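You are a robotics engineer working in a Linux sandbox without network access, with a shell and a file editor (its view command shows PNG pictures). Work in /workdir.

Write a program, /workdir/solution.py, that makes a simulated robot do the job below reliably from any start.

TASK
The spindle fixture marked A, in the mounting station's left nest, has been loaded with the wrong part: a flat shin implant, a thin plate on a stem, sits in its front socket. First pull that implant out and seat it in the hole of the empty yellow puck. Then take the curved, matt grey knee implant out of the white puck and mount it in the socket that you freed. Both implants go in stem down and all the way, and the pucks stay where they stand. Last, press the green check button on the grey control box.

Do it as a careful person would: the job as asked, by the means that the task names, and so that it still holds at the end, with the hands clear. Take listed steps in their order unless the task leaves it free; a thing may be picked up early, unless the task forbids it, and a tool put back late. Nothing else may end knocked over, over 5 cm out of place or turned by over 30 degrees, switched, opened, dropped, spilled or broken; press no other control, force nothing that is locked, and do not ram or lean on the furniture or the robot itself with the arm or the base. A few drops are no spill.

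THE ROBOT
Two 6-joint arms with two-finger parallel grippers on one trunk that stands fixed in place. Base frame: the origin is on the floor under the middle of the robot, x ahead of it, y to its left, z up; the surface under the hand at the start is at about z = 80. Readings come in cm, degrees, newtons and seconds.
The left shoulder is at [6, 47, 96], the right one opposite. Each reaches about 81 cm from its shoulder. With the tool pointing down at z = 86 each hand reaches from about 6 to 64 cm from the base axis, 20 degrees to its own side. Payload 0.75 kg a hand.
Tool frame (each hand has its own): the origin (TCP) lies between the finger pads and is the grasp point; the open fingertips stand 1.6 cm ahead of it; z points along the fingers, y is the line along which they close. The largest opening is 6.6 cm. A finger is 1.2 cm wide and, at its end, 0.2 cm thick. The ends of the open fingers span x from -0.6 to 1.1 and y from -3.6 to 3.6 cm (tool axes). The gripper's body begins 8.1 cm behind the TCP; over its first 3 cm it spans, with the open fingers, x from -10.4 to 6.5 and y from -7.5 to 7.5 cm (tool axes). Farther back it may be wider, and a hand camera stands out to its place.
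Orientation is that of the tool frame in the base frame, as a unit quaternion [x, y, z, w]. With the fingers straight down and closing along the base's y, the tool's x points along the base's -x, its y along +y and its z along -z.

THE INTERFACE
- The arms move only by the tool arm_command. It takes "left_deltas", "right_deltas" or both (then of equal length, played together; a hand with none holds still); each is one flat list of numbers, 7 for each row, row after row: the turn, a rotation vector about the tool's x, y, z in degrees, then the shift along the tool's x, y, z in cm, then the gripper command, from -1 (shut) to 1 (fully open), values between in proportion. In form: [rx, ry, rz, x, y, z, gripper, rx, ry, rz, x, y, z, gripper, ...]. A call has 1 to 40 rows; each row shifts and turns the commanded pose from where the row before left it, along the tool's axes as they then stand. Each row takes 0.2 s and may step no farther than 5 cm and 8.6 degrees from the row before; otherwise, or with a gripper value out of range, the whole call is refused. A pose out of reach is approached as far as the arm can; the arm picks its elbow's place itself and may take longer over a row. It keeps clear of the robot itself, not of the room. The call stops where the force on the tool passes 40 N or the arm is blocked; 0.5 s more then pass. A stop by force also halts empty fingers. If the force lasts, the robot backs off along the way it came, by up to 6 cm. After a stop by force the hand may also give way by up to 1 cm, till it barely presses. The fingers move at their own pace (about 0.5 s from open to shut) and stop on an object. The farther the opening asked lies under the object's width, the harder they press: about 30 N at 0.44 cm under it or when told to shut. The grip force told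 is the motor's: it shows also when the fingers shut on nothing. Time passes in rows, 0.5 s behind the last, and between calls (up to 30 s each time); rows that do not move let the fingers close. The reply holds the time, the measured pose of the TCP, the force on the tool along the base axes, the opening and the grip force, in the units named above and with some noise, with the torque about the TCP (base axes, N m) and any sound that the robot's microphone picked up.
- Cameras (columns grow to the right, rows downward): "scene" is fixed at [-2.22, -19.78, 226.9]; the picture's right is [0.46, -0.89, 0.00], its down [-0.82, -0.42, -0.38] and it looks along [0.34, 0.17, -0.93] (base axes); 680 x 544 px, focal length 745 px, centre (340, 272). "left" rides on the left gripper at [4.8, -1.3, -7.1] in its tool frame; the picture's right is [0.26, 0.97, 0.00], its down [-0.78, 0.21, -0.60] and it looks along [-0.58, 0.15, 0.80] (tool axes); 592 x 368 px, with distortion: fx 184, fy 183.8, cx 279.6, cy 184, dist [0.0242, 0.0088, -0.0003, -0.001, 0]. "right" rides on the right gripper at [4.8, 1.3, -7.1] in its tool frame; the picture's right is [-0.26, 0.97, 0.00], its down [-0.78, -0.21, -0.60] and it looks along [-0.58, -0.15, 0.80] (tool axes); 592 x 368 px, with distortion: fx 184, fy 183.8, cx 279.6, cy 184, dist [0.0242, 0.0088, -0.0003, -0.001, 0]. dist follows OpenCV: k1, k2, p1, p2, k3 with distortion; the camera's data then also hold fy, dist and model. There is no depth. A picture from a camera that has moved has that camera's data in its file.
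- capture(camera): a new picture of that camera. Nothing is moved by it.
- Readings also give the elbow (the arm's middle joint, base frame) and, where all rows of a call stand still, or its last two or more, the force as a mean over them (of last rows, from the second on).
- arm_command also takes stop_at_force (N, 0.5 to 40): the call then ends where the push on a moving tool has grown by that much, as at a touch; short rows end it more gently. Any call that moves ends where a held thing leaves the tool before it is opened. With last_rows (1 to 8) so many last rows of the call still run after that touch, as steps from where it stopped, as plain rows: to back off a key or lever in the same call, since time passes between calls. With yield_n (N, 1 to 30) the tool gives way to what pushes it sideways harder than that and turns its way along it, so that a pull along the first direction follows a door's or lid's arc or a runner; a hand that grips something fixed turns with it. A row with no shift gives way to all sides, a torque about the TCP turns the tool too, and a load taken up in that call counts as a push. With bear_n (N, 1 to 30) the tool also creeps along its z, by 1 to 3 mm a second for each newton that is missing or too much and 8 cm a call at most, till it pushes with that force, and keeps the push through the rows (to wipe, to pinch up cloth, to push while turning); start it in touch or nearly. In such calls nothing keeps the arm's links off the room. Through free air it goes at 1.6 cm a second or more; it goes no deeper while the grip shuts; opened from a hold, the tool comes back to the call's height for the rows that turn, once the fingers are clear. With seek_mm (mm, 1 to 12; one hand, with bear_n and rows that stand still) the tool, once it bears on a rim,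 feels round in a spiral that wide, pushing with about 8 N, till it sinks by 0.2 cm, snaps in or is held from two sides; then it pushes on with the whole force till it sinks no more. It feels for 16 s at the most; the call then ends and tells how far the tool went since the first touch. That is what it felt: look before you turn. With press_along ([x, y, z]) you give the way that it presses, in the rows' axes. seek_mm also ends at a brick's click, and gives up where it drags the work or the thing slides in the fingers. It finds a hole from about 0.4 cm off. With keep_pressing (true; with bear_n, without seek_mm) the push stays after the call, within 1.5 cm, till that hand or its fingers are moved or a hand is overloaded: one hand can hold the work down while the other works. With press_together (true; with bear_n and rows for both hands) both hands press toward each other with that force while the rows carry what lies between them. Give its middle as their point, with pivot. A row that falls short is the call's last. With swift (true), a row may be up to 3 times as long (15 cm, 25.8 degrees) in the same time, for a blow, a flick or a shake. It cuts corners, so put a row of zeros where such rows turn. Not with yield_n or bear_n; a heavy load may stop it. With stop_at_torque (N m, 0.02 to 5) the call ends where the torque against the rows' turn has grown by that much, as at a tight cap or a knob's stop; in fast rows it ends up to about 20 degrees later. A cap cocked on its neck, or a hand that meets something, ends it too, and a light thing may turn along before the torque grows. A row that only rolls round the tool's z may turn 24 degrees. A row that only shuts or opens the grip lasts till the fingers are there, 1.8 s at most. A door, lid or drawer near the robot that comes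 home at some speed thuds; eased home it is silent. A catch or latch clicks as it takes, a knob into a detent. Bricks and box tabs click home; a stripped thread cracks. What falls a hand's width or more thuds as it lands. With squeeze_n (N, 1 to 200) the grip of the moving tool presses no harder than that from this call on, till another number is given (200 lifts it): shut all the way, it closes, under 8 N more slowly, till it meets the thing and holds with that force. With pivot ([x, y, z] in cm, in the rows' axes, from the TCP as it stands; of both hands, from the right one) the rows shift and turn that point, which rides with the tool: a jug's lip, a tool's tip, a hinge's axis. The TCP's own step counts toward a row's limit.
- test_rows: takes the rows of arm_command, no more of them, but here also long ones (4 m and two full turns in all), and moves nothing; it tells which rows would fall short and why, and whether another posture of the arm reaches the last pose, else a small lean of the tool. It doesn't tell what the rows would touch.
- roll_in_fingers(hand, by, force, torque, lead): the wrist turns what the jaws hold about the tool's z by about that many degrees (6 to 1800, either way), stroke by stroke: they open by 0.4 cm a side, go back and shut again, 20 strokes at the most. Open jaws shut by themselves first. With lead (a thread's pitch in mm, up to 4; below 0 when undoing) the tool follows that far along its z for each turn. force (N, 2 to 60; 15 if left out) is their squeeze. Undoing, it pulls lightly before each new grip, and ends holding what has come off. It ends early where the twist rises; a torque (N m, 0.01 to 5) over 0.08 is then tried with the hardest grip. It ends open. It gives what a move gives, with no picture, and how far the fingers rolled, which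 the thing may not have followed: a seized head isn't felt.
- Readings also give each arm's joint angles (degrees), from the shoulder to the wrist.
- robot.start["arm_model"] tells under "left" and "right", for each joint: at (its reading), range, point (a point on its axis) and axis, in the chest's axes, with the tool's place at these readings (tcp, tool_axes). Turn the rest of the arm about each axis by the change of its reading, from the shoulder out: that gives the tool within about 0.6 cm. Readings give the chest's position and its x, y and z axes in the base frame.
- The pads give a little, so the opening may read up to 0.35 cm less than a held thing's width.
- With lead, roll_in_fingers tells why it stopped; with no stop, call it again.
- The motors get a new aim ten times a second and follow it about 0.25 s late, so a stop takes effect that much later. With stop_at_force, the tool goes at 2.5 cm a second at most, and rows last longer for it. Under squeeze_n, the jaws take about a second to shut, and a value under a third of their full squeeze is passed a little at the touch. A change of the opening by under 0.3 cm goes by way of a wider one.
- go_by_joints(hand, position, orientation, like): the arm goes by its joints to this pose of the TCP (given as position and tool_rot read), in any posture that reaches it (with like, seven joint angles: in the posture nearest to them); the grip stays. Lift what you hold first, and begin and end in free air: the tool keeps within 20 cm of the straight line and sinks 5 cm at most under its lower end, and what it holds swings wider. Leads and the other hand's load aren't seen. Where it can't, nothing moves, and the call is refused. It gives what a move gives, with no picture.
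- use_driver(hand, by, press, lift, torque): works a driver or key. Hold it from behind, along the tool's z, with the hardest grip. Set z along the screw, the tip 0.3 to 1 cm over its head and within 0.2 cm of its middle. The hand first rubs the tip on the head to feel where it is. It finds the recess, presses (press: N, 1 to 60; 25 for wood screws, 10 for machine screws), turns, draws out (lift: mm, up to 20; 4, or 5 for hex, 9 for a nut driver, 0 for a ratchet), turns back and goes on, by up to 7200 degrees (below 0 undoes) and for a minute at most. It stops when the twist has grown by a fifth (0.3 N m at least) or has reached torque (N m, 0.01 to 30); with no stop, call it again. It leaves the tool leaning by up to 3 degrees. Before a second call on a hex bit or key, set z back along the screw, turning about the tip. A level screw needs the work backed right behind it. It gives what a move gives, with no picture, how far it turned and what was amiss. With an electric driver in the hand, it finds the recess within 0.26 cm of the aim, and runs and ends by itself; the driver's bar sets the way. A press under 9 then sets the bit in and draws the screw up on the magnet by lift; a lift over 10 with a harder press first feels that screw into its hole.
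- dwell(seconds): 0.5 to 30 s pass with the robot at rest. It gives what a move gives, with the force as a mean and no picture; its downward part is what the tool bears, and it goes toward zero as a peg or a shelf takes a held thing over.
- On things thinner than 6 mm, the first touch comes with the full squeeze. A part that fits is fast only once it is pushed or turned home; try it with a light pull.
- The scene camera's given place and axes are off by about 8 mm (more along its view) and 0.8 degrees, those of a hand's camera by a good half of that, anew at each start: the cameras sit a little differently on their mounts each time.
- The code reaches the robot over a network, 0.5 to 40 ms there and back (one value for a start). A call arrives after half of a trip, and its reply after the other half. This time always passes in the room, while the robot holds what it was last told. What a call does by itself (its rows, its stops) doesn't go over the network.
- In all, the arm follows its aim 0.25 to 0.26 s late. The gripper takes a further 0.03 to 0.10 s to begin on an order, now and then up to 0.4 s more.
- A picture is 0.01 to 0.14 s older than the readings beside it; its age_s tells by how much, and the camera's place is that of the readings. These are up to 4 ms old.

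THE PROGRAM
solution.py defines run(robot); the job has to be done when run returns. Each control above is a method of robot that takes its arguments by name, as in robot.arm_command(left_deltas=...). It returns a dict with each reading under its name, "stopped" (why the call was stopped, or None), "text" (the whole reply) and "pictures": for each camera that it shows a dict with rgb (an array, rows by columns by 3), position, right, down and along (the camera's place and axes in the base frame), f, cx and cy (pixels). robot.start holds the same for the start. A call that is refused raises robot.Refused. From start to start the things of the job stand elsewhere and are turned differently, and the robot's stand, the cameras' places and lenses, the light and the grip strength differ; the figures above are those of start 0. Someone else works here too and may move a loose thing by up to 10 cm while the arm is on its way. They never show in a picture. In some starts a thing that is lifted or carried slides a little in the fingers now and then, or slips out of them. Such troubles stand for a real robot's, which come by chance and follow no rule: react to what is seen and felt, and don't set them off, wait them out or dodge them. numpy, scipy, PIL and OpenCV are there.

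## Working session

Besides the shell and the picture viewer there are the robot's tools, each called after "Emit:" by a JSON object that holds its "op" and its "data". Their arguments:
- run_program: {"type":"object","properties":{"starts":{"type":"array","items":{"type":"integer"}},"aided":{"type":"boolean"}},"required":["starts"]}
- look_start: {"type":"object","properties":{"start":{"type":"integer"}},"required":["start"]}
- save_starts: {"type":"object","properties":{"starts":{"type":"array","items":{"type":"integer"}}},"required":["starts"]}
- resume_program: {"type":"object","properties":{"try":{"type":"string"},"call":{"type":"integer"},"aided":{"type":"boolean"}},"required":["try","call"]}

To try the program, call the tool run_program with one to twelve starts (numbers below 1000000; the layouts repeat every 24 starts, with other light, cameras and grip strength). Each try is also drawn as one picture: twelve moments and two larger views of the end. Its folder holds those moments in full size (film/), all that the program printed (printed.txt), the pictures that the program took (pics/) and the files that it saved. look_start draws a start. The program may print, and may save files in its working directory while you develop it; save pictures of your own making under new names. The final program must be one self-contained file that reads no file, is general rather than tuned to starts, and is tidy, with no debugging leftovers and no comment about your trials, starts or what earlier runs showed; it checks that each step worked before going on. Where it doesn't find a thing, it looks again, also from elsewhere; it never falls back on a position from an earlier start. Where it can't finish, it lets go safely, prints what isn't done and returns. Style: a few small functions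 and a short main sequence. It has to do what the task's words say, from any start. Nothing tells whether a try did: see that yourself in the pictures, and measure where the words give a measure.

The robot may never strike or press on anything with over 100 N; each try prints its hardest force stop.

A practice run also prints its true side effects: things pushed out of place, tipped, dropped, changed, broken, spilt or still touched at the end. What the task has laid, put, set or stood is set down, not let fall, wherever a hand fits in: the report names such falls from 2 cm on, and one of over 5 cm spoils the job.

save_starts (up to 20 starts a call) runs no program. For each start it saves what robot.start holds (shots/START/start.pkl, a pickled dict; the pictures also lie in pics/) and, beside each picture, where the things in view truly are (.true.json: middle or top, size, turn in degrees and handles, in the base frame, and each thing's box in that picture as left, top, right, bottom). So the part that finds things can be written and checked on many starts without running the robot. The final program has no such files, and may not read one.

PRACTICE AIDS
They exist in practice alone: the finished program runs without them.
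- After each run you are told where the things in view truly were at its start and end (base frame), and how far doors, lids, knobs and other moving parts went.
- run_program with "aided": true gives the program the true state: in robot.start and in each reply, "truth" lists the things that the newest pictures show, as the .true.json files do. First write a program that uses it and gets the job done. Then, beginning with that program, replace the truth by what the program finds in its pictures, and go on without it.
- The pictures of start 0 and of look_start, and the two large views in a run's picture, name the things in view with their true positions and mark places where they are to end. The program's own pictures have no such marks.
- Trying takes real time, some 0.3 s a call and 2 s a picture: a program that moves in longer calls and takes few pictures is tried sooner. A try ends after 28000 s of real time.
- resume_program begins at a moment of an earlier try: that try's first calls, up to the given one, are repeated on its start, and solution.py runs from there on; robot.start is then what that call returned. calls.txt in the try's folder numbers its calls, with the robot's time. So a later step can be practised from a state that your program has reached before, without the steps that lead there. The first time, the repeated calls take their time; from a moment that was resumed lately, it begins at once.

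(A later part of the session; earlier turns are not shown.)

Emit:
{"op": "run_program", "data": {"starts": [92,93,94,95,96,97,98,99,100,101,102,103]}}

```text
start 92: the program ran to its end; ended at 160 s after 106 calls; force stops 0; side effects: none; picture: runs/068_start92/film.png
truly, at the start (base frame, cm): flat shin implant middle [69.4, -19.0, 105.6], turned -90.0 degrees; yellow puck socket top [44.0, -23.4, 82.0], turned 166.0 degrees; matt knee implant middle [44.0, -11.0, 85.9], turned -90.0 degrees; fixture A socket 1 top [69.5, -19.0, 103.0], turned -90.0 degrees; check button middle [61.7, 35.0, 86.8], slid to -0.0 (shut 0.0, open 0.5); emergency stop button middle [62.7, 52.8, 88.7], slid to 0.0 (shut 0.0, open 0.9); nest selector switch middle [62.0, 46.5, 87.1], turned to -40.0 degrees (shut -40.0, open 40.0); turn button middle [61.7, 40.5, 86.8], slid to -0.0 (shut 0.0, open 0.5); carrier puck middle [44.0, -23.4, 82.3], turned 166.0 degrees
truly, at the end (base frame, cm): flat shin implant middle [44.1, -23.4, 84.6], turned -103.0 degrees; matt knee implant middle [69.4, -19.0, 106.9], turned -79.0 degrees; check button middle [61.7, 35.0, 86.8], slid to -0.0 (shut 0.0, open 0.5); emergency stop button middle [62.7, 52.8, 88.7], slid to 0.0 (shut 0.0, open 0.9); nest selector switch middle [62.0, 46.5, 87.1], turned to -40.0 degrees (shut -40.0, open 40.0); turn button middle [61.7, 40.5, 86.8], slid to -0.0 (shut 0.0, open 0.5)
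truly, parts that move: check button slides from 0 (shut) to 5 (open) mm: -0 at the start, -0 to 5 on the way, -0 at the end; emergency stop button slides from 0 (shut) to 9 (open) mm: 0 at the start, 0 to 0 on the way, 0 at the end; nest selector switch turns from -40 (shut) to 40 (open) degrees: -40 at the start, -40 to -40 on the way, -40 at the end; turn button slides from 0 (shut) to 5 (open) mm: -0 at the start, -0 to -0 on the way, -0 at the end; left turning nest turns from 0 (shut) to 360 (open) degrees: -0 at the start, -0 to -0 on the way, -0 at the end; right turning nest turns from 0 (shut) to 360 (open) degrees: 0 at the start, 0 to 0 on the way, 0 at the end; middle table drawer slides from 0 (shut) to 380 (open) mm: 0 at the start, 0 to 0 on the way, 0 at the end; hold-down plate slides from 0 (shut) to 80 (open) mm: -0 at the start, -0 to -0 on the way, -0 at the end

start 93: the program ran to its end; ended at 158 s after 108 calls; force stops 0; side effects: none; picture: runs/068_start93/film.png
truly, at the start (base frame, cm): flat shin implant middle [69.4, -24.0, 105.6], turned -90.0 degrees; yellow puck socket top [42.9, -28.9, 82.0], turned -139.0 degrees; matt knee implant middle [44.0, -16.0, 85.9], turned -90.0 degrees; fixture A socket 1 top [69.5, -24.0, 103.0], turned -90.0 degrees; check button middle [61.7, 30.0, 86.8], slid to -0.0 (shut 0.0, open 0.5); carrier puck middle [42.9, -28.9, 82.3], turned -139.0 degrees; emergency stop button middle [62.7, 47.8, 88.7], slid to 0.0 (shut 0.0, open 0.9); nest selector switch middle [62.0, 41.5, 87.1], turned to -40.0 degrees (shut -40.0, open 40.0); turn button middle [61.7, 35.5, 86.8], slid to -0.0 (shut 0.0, open 0.5)
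truly, at the end (base frame, cm): flat shin implant middle [43.2, -28.8, 84.6], turned -106.0 degrees; matt knee implant middle [69.4, -24.1, 106.9], turned -79.0 degrees; check button middle [61.7, 30.0, 86.8], slid to -0.0 (shut 0.0, open 0.5); emergency stop button middle [62.7, 47.8, 88.7], slid to 0.0 (shut 0.0, open 0.9); nest selector switch middle [62.0, 41.5, 87.1], turned to -40.0 degrees (shut -40.0, open 40.0); turn button middle [61.7, 35.5, 86.8], slid to -0.0 (shut 0.0, open 0.5)
truly, parts that move: check button slides from 0 (shut) to 5 (open) mm: -0 at the start, -0 to 5 on the way, -0 at the end; emergency stop button slides from 0 (shut) to 9 (open) mm: 0 at the start, 0 to 0 on the way, 0 at the end; nest selector switch turns from -40 (shut) to 40 (open) degrees: -40 at the start, -40 to -40 on the way, -40 at the end; turn button slides from 0 (shut) to 5 (open) mm: -0 at the start, -0 to -0 on the way, -0 at the end; left turning nest turns from 0 (shut) to 360 (open) degrees: -0 at the start, -0 to -0 on the way, -0 at the end; right turning nest turns from 0 (shut) to 360 (open) degrees: 0 at the start, 0 to 0 on the way, 0 at the end; middle table drawer slides from 0 (shut) to 380 (open) mm: 0 at the start, 0 to 0 on the way, 0 at the end; hold-down plate slides from 0 (shut) to 80 (open) mm: -0 at the start, -0 to -0 on the way, -0 at the end

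start 94: the program ran to its end; ended at 160 s after 108 calls; force stops 0; side effects: none; picture: runs/068_start94/film.png
truly, at the start (base frame, cm): flat shin implant middle [74.4, -24.0, 105.6], turned -90.0 degrees; yellow puck socket top [47.0, -40.5, 82.0], turned -165.0 degrees; matt knee implant middle [49.0, -16.0, 85.9], turned -90.0 degrees; check button middle [66.7, 30.0, 86.8], slid to -0.0 (shut 0.0, open 0.5); carrier puck middle [47.0, -40.5, 82.3], turned -165.0 degrees
truly, at the end (base frame, cm): flat shin implant middle [47.1, -40.5, 84.6], turned -120.0 degrees; yellow puck socket top [47.2, -40.7, 82.0], turned -165.0 degrees; matt knee implant middle [74.4, -24.1, 106.9], turned -78.0 degrees; check button middle [66.7, 30.0, 86.8], slid to -0.0 (shut 0.0, open 0.5); carrier puck middle [47.2, -40.7, 82.3], turned -165.0 degrees
truly, parts that move: check button slides from 0 (shut) to 5 (open) mm: -0 at the start, -0 to 5 on the way, -0 at the end; left turning nest turns from 0 (shut) to 360 (open) degrees: -0 at the start, -0 to -0 on the way, 0 at the end; right turning nest turns from 0 (shut) to 360 (open) degrees: 0 at the start, 0 to 0 on the way, 0 at the end; middle table drawer slides from 0 (shut) to 380 (open) mm: 0 at the start, 0 to 0 on the way, 0 at the end; hold-down plate slides from 0 (shut) to 80 (open) mm: -0 at the start, -0 to -0 on the way, -0 at the end; main switch turns from 0 (shut) to 90 (open) degrees: 90 at the start, 90 to 90 on the way, 90 at the end; left table drawer slides from 0 (shut) to 380 (open) mm: 0 at the start, 0 to 0 on the way, 0 at the end; turn button slides from 0 (shut) to 5 (open) mm: -0 at the start, -0 to -0 on the way, -0 at the end

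start 95: the program ran to its end; ended at 157 s after 106 calls; force stops 0; side effects: none; picture: runs/068_start95/film.png
truly, at the start (base frame, cm): flat shin implant middle [69.4, -19.0, 105.6], turned -90.0 degrees; yellow puck socket top [38.8, -36.6, 82.0], turned 136.0 degrees; matt knee implant middle [44.0, -11.0, 85.9], turned -90.0 degrees; check button middle [61.7, 35.0, 86.8], slid to -0.0 (shut 0.0, open 0.5); carrier puck middle [38.8, -36.6, 82.3], turned 136.0 degrees; emergency stop button middle [62.7, 52.8, 88.7], slid to 0.0 (shut 0.0, open 0.9); nest selector switch middle [62.0, 46.5, 87.1], turned to -40.0 degrees (shut -40.0, open 40.0); turn button middle [61.7, 40.5, 86.8], slid to -0.0 (shut 0.0, open 0.5)
truly, at the end (base frame, cm): flat shin implant middle [38.9, -36.5, 84.6], turned -115.0 degrees; yellow puck socket top [39.0, -36.7, 82.0], turned 136.0 degrees; matt knee implant middle [69.4, -19.0, 106.9], turned -78.0 degrees; check button middle [61.7, 35.0, 86.8], slid to -0.0 (shut 0.0, open 0.5); carrier puck middle [39.0, -36.7, 82.3], turned 136.0 degrees; emergency stop button middle [62.7, 52.8, 88.7], slid to 0.0 (shut 0.0, open 0.9); nest selector switch middle [62.0, 46.5, 87.1], turned to -40.0 degrees (shut -40.0, open 40.0); turn button middle [61.7, 40.5, 86.8], slid to -0.0 (shut 0.0, open 0.5)
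truly, parts that move: check button slides from 0 (shut) to 5 (open) mm: -0 at the start, -0 to 5 on the way, -0 at the end; emergency stop button slides from 0 (shut) to 9 (open) mm: 0 at the start, 0 to 0 on the way, 0 at the end; nest selector switch turns from -40 (shut) to 40 (open) degrees: -40 at the start, -40 to -40 on the way, -40 at the end; turn button slides from 0 (shut) to 5 (open) mm: -0 at the start, -0 to -0 on the way, -0 at the end; left turning nest turns from 0 (shut) to 360 (open) degrees: -0 at the start, -0 to -0 on the way, -0 at the end; right turning nest turns from 0 (shut) to 360 (open) degrees: 0 at the start, 0 to 0 on the way, 0 at the end; middle table drawer slides from 0 (shut) to 380 (open) mm: 0 at the start, 0 to 0 on the way, 0 at the end; hold-down plate slides from 0 (shut) to 80 (open) mm: -0 at the start, -0 to -0 on the way, -0 at the end

start 96: the program ran to its end; ended at 158 s after 108 calls; force stops 0; side effects: none; picture: runs/068_start96/film.png
truly, at the start (base frame, cm): flat shin implant middle [69.4, -19.0, 105.6], turned -90.0 degrees; yellow puck socket top [42.9, -35.6, 82.0], turned 23.0 degrees; matt knee implant middle [44.0, -11.0, 85.9], turned -90.0 degrees; fixture A socket 1 top [69.5, -19.0, 103.0], turned -90.0 degrees; check button middle [61.7, 35.0, 86.8], slid to -0.0 (shut 0.0, open 0.5); carrier puck middle [42.9, -35.6, 82.3], turned 23.0 degrees; emergency stop button middle [62.7, 52.8, 88.7], slid to 0.0 (shut 0.0, open 0.9); nest selector switch middle [62.0, 46.5, 87.1], turned to -40.0 degrees (shut -40.0, open 40.0); turn button middle [61.7, 40.5, 86.8], slid to -0.0 (shut 0.0, open 0.5)
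truly, at the end (base frame, cm): flat shin implant middle [43.1, -35.8, 84.6], turned -121.0 degrees; matt knee implant middle [69.4, -19.0, 106.9], turned -78.0 degrees; check button middle [61.7, 35.0, 86.8], slid to -0.0 (shut 0.0, open 0.5); carrier puck middle [43.1, -35.9, 82.3], turned 23.0 degrees; emergency stop button middle [62.7, 52.8, 88.7], slid to 0.0 (shut 0.0, open 0.9); nest selector switch middle [62.0, 46.5, 87.1], turned to -40.0 degrees (shut -40.0, open 40.0); turn button middle [61.7, 40.5, 86.8], slid to -0.0 (shut 0.0, open 0.5)
truly, parts that move: check button slides from 0 (shut) to 5 (open) mm: -0 at the start, -0 to 5 on the way, -0 at the end; emergency stop button slides from 0 (shut) to 9 (open) mm: 0 at the start, 0 to 0 on the way, 0 at the end; nest selector switch turns from -40 (shut) to 40 (open) degrees: -40 at the start, -40 to -40 on the way, -40 at the end; turn button slides from 0 (shut) to 5 (open) mm: -0 at the start, -0 to -0 on the way, -0 at the end; left turning nest turns from 0 (shut) to 360 (open) degrees: -0 at the start, -0.1 to -0 on the way, -0 at the end; right turning nest turns from 0 (shut) to 360 (open) degrees: 0 at the start, 0 to 0 on the way, 0 at the end; hold-down plate slides from 0 (shut) to 80 (open) mm: -0 at the start, -0 to -0 on the way, -0 at the end; middle table drawer slides from 0 (shut) to 380 (open) mm: 0 at the start, 0 to 0 on the way, 0 at the end

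start 97: the program ran to its end; ended at 167 s after 116 calls; force stops 0; side effects: none; picture: runs/068_start97/film.png
truly, at the start (base frame, cm): flat shin implant middle [69.4, -19.0, 105.6], turned -90.0 degrees; yellow puck socket top [40.5, -28.4, 82.0], turned -93.0 degrees; matt knee implant middle [44.0, -11.0, 85.9], turned -90.0 degrees; fixture A socket 1 top [69.5, -19.0, 103.0], turned -90.0 degrees; check button middle [61.7, 35.0, 86.8], slid to -0.0 (shut 0.0, open 0.5); carrier puck middle [40.5, -28.4, 82.3], turned -93.0 degrees; emergency stop button middle [62.7, 52.8, 88.7], slid to 0.0 (shut 0.0, open 0.9); nest selector switch middle [62.0, 46.5, 87.1], turned to -40.0 degrees (shut -40.0, open 40.0); turn button middle [61.7, 40.5, 86.8], slid to -0.0 (shut 0.0, open 0.5)
truly, at the end (base frame, cm): flat shin implant middle [40.6, -28.4, 84.6], turned -119.0 degrees; yellow puck socket top [40.7, -28.6, 82.0], turned -93.0 degrees; matt knee implant middle [69.4, -19.1, 106.9], turned -80.0 degrees; check button middle [61.7, 35.0, 86.8], slid to -0.0 (shut 0.0, open 0.5); emergency stop button middle [62.7, 52.8, 88.7], slid to 0.0 (shut 0.0, open 0.9); nest selector switch middle [62.0, 46.5, 87.1], turned to -40.0 degrees (shut -40.0, open 40.0); turn button middle [61.7, 40.5, 86.8], slid to -0.0 (shut 0.0, open 0.5)
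truly, parts that move: check button slides from 0 (shut) to 5 (open) mm: -0 at the start, -0 to 5 on the way, -0 at the end; emergency stop button slides from 0 (shut) to 9 (open) mm: 0 at the start, 0 to 0 on the way, 0 at the end; nest selector switch turns from -40 (shut) to 40 (open) degrees: -40 at the start, -40 to -40 on the way, -40 at the end; turn button slides from 0 (shut) to 5 (open) mm: -0 at the start, -0 to -0 on the way, -0 at the end; left turning nest turns from 0 (shut) to 360 (open) degrees: -0 at the start, -0 to -0 on the way, -0 at the end; right turning nest turns from 0 (shut) to 360 (open) degrees: 0 at the start, 0 to 0 on the way, 0 at the end; hold-down plate slides from 0 (shut) to 80 (open) mm: -0 at the start, -0 to -0 on the way, -0 at the end; middle table drawer slides from 0 (shut) to 380 (open) mm: 0 at the start, 0 to 0 on the way, 0 at the end

start 98: the program ran to its end; ended at 158 s after 110 calls; force stops 0; side effects: none; picture: runs/068_start98/film.png
truly, at the start (base frame, cm): flat shin implant middle [69.4, -19.0, 105.6], turned -90.0 degrees; yellow puck socket top [40.8, -34.3, 82.0], turned -157.0 degrees; matt knee implant middle [44.0, -11.0, 85.9], turned -90.0 degrees; fixture A socket 1 top [69.5, -19.0, 103.0], turned -90.0 degrees; check button middle [61.7, 35.0, 86.8], slid to -0.0 (shut 0.0, open 0.5); carrier puck middle [40.8, -34.3, 82.3], turned -157.0 degrees; emergency stop button middle [62.7, 52.8, 88.7], slid to 0.0 (shut 0.0, open 0.9); nest selector switch middle [62.0, 46.5, 87.1], turned to -40.0 degrees (shut -40.0, open 40.0); turn button middle [61.7, 40.5, 86.8], slid to -0.0 (shut 0.0, open 0.5)
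truly, at the end (base frame, cm): flat shin implant middle [40.7, -34.4, 84.6], turned -109.0 degrees; yellow puck socket top [40.9, -34.5, 82.0], turned -157.0 degrees; matt knee implant middle [69.5, -19.0, 106.9], turned -79.0 degrees; check button middle [61.7, 35.0, 86.8], slid to -0.0 (shut 0.0, open 0.5); carrier puck middle [40.9, -34.5, 82.3], turned -157.0 degrees; emergency stop button middle [62.7, 52.8, 88.7], slid to 0.0 (shut 0.0, open 0.9); nest selector switch middle [62.0, 46.5, 87.1], turned to -40.0 degrees (shut -40.0, open 40.0); turn button middle [61.7, 40.5, 86.8], slid to -0.0 (shut 0.0, open 0.5)
truly, parts that move: check button slides from 0 (shut) to 5 (open) mm: -0 at the start, -0 to 5 on the way, -0 at the end; emergency stop button slides from 0 (shut) to 9 (open) mm: 0 at the start, 0 to 0 on the way, 0 at the end; nest selector switch turns from -40 (shut) to 40 (open) degrees: -40 at the start, -40 to -40 on the way, -40 at the end; turn button slides from 0 (shut) to 5 (open) mm: -0 at the start, -0 to -0 on the way, -0 at the end; left turning nest turns from 0 (shut) to 360 (open) degrees: -0 at the start, -0 to -0 on the way, -0 at the end; right turning nest turns from 0 (shut) to 360 (open) degrees: 0 at the start, 0 to 0 on the way, 0 at the end; hold-down plate slides from 0 (shut) to 80 (open) mm: -0 at the start, -0 to -0 on the way, -0 at the end; middle table drawer slides from 0 (shut) to 380 (open) mm: 0 at the start, 0 to 0 on the way, 0 at the end

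start 99: the program ran to its end; ended at 163 s after 110 calls; force stops 0; side effects: none; picture: runs/068_start99/film.png
truly, at the start (base frame, cm): flat shin implant middle [69.4, -19.0, 105.6], turned -90.0 degrees; yellow puck socket top [39.2, -26.3, 82.0], turned 52.0 degrees; matt knee implant middle [44.0, -11.0, 85.9], turned -90.0 degrees; fixture A socket 1 top [69.5, -19.0, 103.0], turned -90.0 degrees; check button middle [61.7, 35.0, 86.8], slid to -0.0 (shut 0.0, open 0.5); carrier puck middle [39.2, -26.3, 82.3], turned 52.0 degrees; emergency stop button middle [62.7, 52.8, 88.7], slid to 0.0 (shut 0.0, open 0.9); nest selector switch middle [62.0, 46.5, 87.1], turned to -40.0 degrees (shut -40.0, open 40.0); turn button middle [61.7, 40.5, 86.8], slid to -0.0 (shut 0.0, open 0.5)
truly, at the end (base frame, cm): flat shin implant middle [39.4, -26.4, 84.6], turned -113.0 degrees; matt knee implant middle [69.5, -19.1, 106.9], turned -77.0 degrees; fixture A socket 1 top [69.5, -19.0, 103.0], turned -90.0 degrees; check button middle [61.7, 35.0, 86.8], slid to -0.0 (shut 0.0, open 0.5); emergency stop button middle [62.7, 52.8, 88.7], slid to 0.0 (shut 0.0, open 0.9); nest selector switch middle [62.0, 46.5, 87.1], turned to -40.0 degrees (shut -40.0, open 40.0); turn button middle [61.7, 40.5, 86.8], slid to -0.0 (shut 0.0, open 0.5)
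truly, parts that move: check button slides from 0 (shut) to 5 (open) mm: -0 at the start, -0 to 5 on the way, -0 at the end; emergency stop button slides from 0 (shut) to 9 (open) mm: 0 at the start, 0 to 0 on the way, 0 at the end; nest selector switch turns from -40 (shut) to 40 (open) degrees: -40 at the start, -40 to -40 on the way, -40 at the end; turn button slides from 0 (shut) to 5 (open) mm: -0 at the start, -0 to -0 on the way, -0 at the end; left turning nest turns from 0 (shut) to 360 (open) degrees: -0 at the start, -0 to -0 on the way, -0 at the end; right turning nest turns from 0 (shut) to 360 (open) degrees: 0 at the start, 0 to 0 on the way, 0 at the end; hold-down plate slides from 0 (shut) to 80 (open) mm: -0 at the start, -0 to -0 on the way, -0 at the end; middle table drawer slides from 0 (shut) to 380 (open) mm: 0 at the start, 0 to 0 on the way, 0 at the end

start 100: the program ran to its end; ended at 163 s after 125 calls; force stops 0; side effects: none; picture: runs/068_start100/film.png
truly, at the start (base frame, cm): flat shin implant middle [69.4, -19.0, 105.6], turned -90.0 degrees; yellow puck socket top [34.4, -26.9, 82.0], turned 111.0 degrees; matt knee implant middle [44.0, -11.0, 85.9], turned -90.0 degrees; check button middle [61.7, 35.0, 86.8], slid to -0.0 (shut 0.0, open 0.5); carrier puck middle [34.4, -26.9, 82.3], turned 111.0 degrees; emergency stop button middle [62.7, 52.8, 88.7], slid to 0.0 (shut 0.0, open 0.9); nest selector switch middle [62.0, 46.5, 87.1], turned to -40.0 degrees (shut -40.0, open 40.0); turn button middle [61.7, 40.5, 86.8], slid to -0.0 (shut 0.0, open 0.5)
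truly, at the end (base frame, cm): flat shin implant middle [34.3, -26.8, 84.6], turned -107.0 degrees; matt knee implant middle [69.4, -18.9, 106.9], turned -78.0 degrees; check button middle [61.7, 35.0, 86.8], slid to -0.0 (shut 0.0, open 0.5); carrier puck middle [34.4, -26.9, 82.3], turned 111.0 degrees; emergency stop button middle [62.7, 52.8, 88.7], slid to 0.0 (shut 0.0, open 0.9); nest selector switch middle [62.0, 46.5, 87.1], turned to -40.0 degrees (shut -40.0, open 40.0); turn button middle [61.7, 40.5, 86.8], slid to -0.0 (shut 0.0, open 0.5)
truly, parts that move: check button slides from 0 (shut) to 5 (open) mm: -0 at the start, -0 to 5 on the way, -0 at the end; emergency stop button slides from 0 (shut) to 9 (open) mm: 0 at the start, 0 to 0 on the way, 0 at the end; nest selector switch turns from -40 (shut) to 40 (open) degrees: -40 at the start, -40 to -40 on the way, -40 at the end; turn button slides from 0 (shut) to 5 (open) mm: -0 at the start, -0 to -0 on the way, -0 at the end; left turning nest turns from 0 (shut) to 360 (open) degrees: -0 at the start, -0 to -0 on the way, -0 at the end; right turning nest turns from 0 (shut) to 360 (open) degrees: 0 at the start, 0 to 0 on the way, 0 at the end; middle table drawer slides from 0 (shut) to 380 (open) mm: 0 at the start, 0 to 0 on the way, 0 at the end; hold-down plate slides from 0 (shut) to 80 (open) mm: -0 at the start, -0 to -0 on the way, -0 at the end

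start 101: the program ran to its end; ended at 158 s after 108 calls; force stops 0; side effects: none; picture: runs/068_start101/film.png
truly, at the start (base frame, cm): flat shin implant middle [69.4, -19.0, 105.6], turned -90.0 degrees; yellow puck socket top [40.0, -29.8, 82.0], turned -79.0 degrees; matt knee implant middle [44.0, -11.0, 85.9], turned -90.0 degrees; fixture A socket 1 top [69.5, -19.0, 103.0], turned -90.0 degrees; check button middle [61.7, 35.0, 86.8], slid to -0.0 (shut 0.0, open 0.5); carrier puck middle [40.0, -29.8, 82.3], turned -79.0 degrees; emergency stop button middle [62.7, 52.8, 88.7], slid to 0.0 (shut 0.0, open 0.9); nest selector switch middle [62.0, 46.5, 87.1], turned to -40.0 degrees (shut -40.0, open 40.0); turn button middle [61.7, 40.5, 86.8], slid to -0.0 (shut 0.0, open 0.5)
truly, at the end (base frame, cm): flat shin implant middle [40.0, -30.1, 84.6], turned -109.0 degrees; matt knee implant middle [69.4, -19.0, 106.9], turned -83.0 degrees; check button middle [61.7, 35.0, 86.8], slid to -0.0 (shut 0.0, open 0.5); emergency stop button middle [62.7, 52.8, 88.7], slid to 0.0 (shut 0.0, open 0.9); nest selector switch middle [62.0, 46.5, 87.1], turned to -40.0 degrees (shut -40.0, open 40.0); carrier puck middle [40.1, -30.2, 82.3], turned -79.0 degrees; turn button middle [61.7, 40.5, 86.8], slid to -0.0 (shut 0.0, open 0.5)
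truly, parts that move: check button slides from 0 (shut) to 5 (open) mm: -0 at the start, -0 to 5 on the way, -0 at the end; emergency stop button slides from 0 (shut) to 9 (open) mm: 0 at the start, 0 to 0 on the way, 0 at the end; nest selector switch turns from -40 (shut) to 40 (open) degrees: -40 at the start, -40 to -40 on the way, -40 at the end; turn button slides from 0 (shut) to 5 (open) mm: -0 at the start, -0 to -0 on the way, -0 at the end; left turning nest turns from 0 (shut) to 360 (open) degrees: -0 at the start, -0 to -0 on the way, -0 at the end; right turning nest turns from 0 (shut) to 360 (open) degrees: 0 at the start, 0 to 0 on the way, 0 at the end; hold-down plate slides from 0 (shut) to 80 (open) mm: -0 at the start, -0 to -0 on the way, -0 at the end; middle table drawer slides from 0 (shut) to 380 (open) mm: 0 at the start, 0 to 0 on the way, 0 at the end

start 102: the program ran to its end; ended at 160 s after 108 calls; force stops 0; side effects: none; picture: runs/068_start102/film.png
truly, at the start (base frame, cm): flat shin implant middle [69.4, -19.0, 105.6], turned -90.0 degrees; yellow puck socket top [46.7, -26.2, 82.0], turned -59.0 degrees; matt knee implant middle [44.0, -11.0, 85.9], turned -90.0 degrees; check button middle [61.7, 35.0, 86.8], slid to -0.0 (shut 0.0, open 0.5); emergency stop button middle [62.7, 52.8, 88.7], slid to 0.0 (shut 0.0, open 0.9); nest selector switch middle [62.0, 46.5, 87.1], turned to -40.0 degrees (shut -40.0, open 40.0); turn button middle [61.7, 40.5, 86.8], slid to -0.0 (shut 0.0, open 0.5); carrier puck middle [46.7, -26.2, 82.3], turned -59.0 degrees
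truly, at the end (base frame, cm): flat shin implant middle [46.7, -26.7, 84.6], turned -92.0 degrees; matt knee implant middle [69.4, -19.0, 106.9], turned -79.0 degrees; check button middle [61.7, 35.0, 86.8], slid to -0.0 (shut 0.0, open 0.5); emergency stop button middle [62.7, 52.8, 88.7], slid to 0.0 (shut 0.0, open 0.9); nest selector switch middle [62.0, 46.5, 87.1], turned to -40.0 degrees (shut -40.0, open 40.0); turn button middle [61.7, 40.5, 86.8], slid to -0.0 (shut 0.0, open 0.5)
truly, parts that move: check button slides from 0 (shut) to 5 (open) mm: -0 at the start, -0 to 5 on the way, -0 at the end; emergency stop button slides from 0 (shut) to 9 (open) mm: 0 at the start, 0 to 0 on the way, 0 at the end; nest selector switch turns from -40 (shut) to 40 (open) degrees: -40 at the start, -40 to -40 on the way, -40 at the end; turn button slides from 0 (shut) to 5 (open) mm: -0 at the start, -0 to -0 on the way, -0 at the end; left turning nest turns from 0 (shut) to 360 (open) degrees: -0 at the start, -0 to -0 on the way, -0 at the end; right turning nest turns from 0 (shut) to 360 (open) degrees: 0 at the start, 0 to 0 on the way, 0 at the end; middle table drawer slides from 0 (shut) to 380 (open) mm: 0 at the start, 0 to 0 on the way, 0 at the end; hold-down plate slides from 0 (shut) to 80 (open) mm: -0 at the start, -0 to -0 on the way, -0 at the end

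start 103: the program ran to its end; ended at 160 s after 113 calls; force stops 0; side effects: none; picture: runs/068_start103/film.png
truly, at the start (base frame, cm): flat shin implant middle [69.4, -19.0, 105.6], turned -90.0 degrees; yellow puck socket top [34.9, -28.9, 82.0], turned 142.0 degrees; matt knee implant middle [44.0, -11.0, 85.9], turned -90.0 degrees; fixture A socket 1 top [69.5, -19.0, 103.0], turned -90.0 degrees; check button middle [61.7, 35.0, 86.8], slid to -0.0 (shut 0.0, open 0.5); carrier puck middle [34.9, -28.9, 82.3], turned 142.0 degrees; emergency stop button middle [62.7, 52.8, 88.7], slid to 0.0 (shut 0.0, open 0.9); nest selector switch middle [62.0, 46.5, 87.1], turned to -40.0 degrees (shut -40.0, open 40.0); turn button middle [61.7, 40.5, 86.8], slid to -0.0 (shut 0.0, open 0.5)
truly, at the end (base frame, cm): flat shin implant middle [35.1, -28.9, 84.6], turned -133.0 degrees; matt knee implant middle [69.4, -19.0, 106.9], turned -79.0 degrees; check button middle [61.7, 35.0, 86.8], slid to -0.0 (shut 0.0, open 0.5); emergency stop button middle [62.7, 52.8, 88.7], slid to 0.0 (shut 0.0, open 0.9); nest selector switch middle [62.0, 46.5, 87.1], turned to -40.0 degrees (shut -40.0, open 40.0); turn button middle [61.7, 40.5, 86.8], slid to -0.0 (shut 0.0, open 0.5); carrier puck middle [35.1, -29.1, 82.3], turned 142.0 degrees
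truly, parts that move: check button slides from 0 (shut) to 5 (open) mm: -0 at the start, -0 to 5 on the way, -0 at the end; emergency stop button slides from 0 (shut) to 9 (open) mm: 0 at the start, 0 to 0 on the way, 0 at the end; nest selector switch turns from -40 (shut) to 40 (open) degrees: -40 at the start, -40 to -40 on the way, -40 at the end; turn button slides from 0 (shut) to 5 (open) mm: -0 at the start, -0 to -0 on the way, -0 at the end; left turning nest turns from 0 (shut) to 360 (open) degrees: -0 at the start, -0 to -0 on the way, -0 at the end; right turning nest turns from 0 (shut) to 360 (open) degrees: 0 at the start, 0 to 0 on the way, 0 at the end; hold-down plate slides from 0 (shut) to 80 (open) mm: -0 at the start, -0 to -0 on the way, -0 at the end; middle table drawer slides from 0 (shut) to 380 (open) mm: 0 at the start, 0 to 0 on the way, 0 at the end
```

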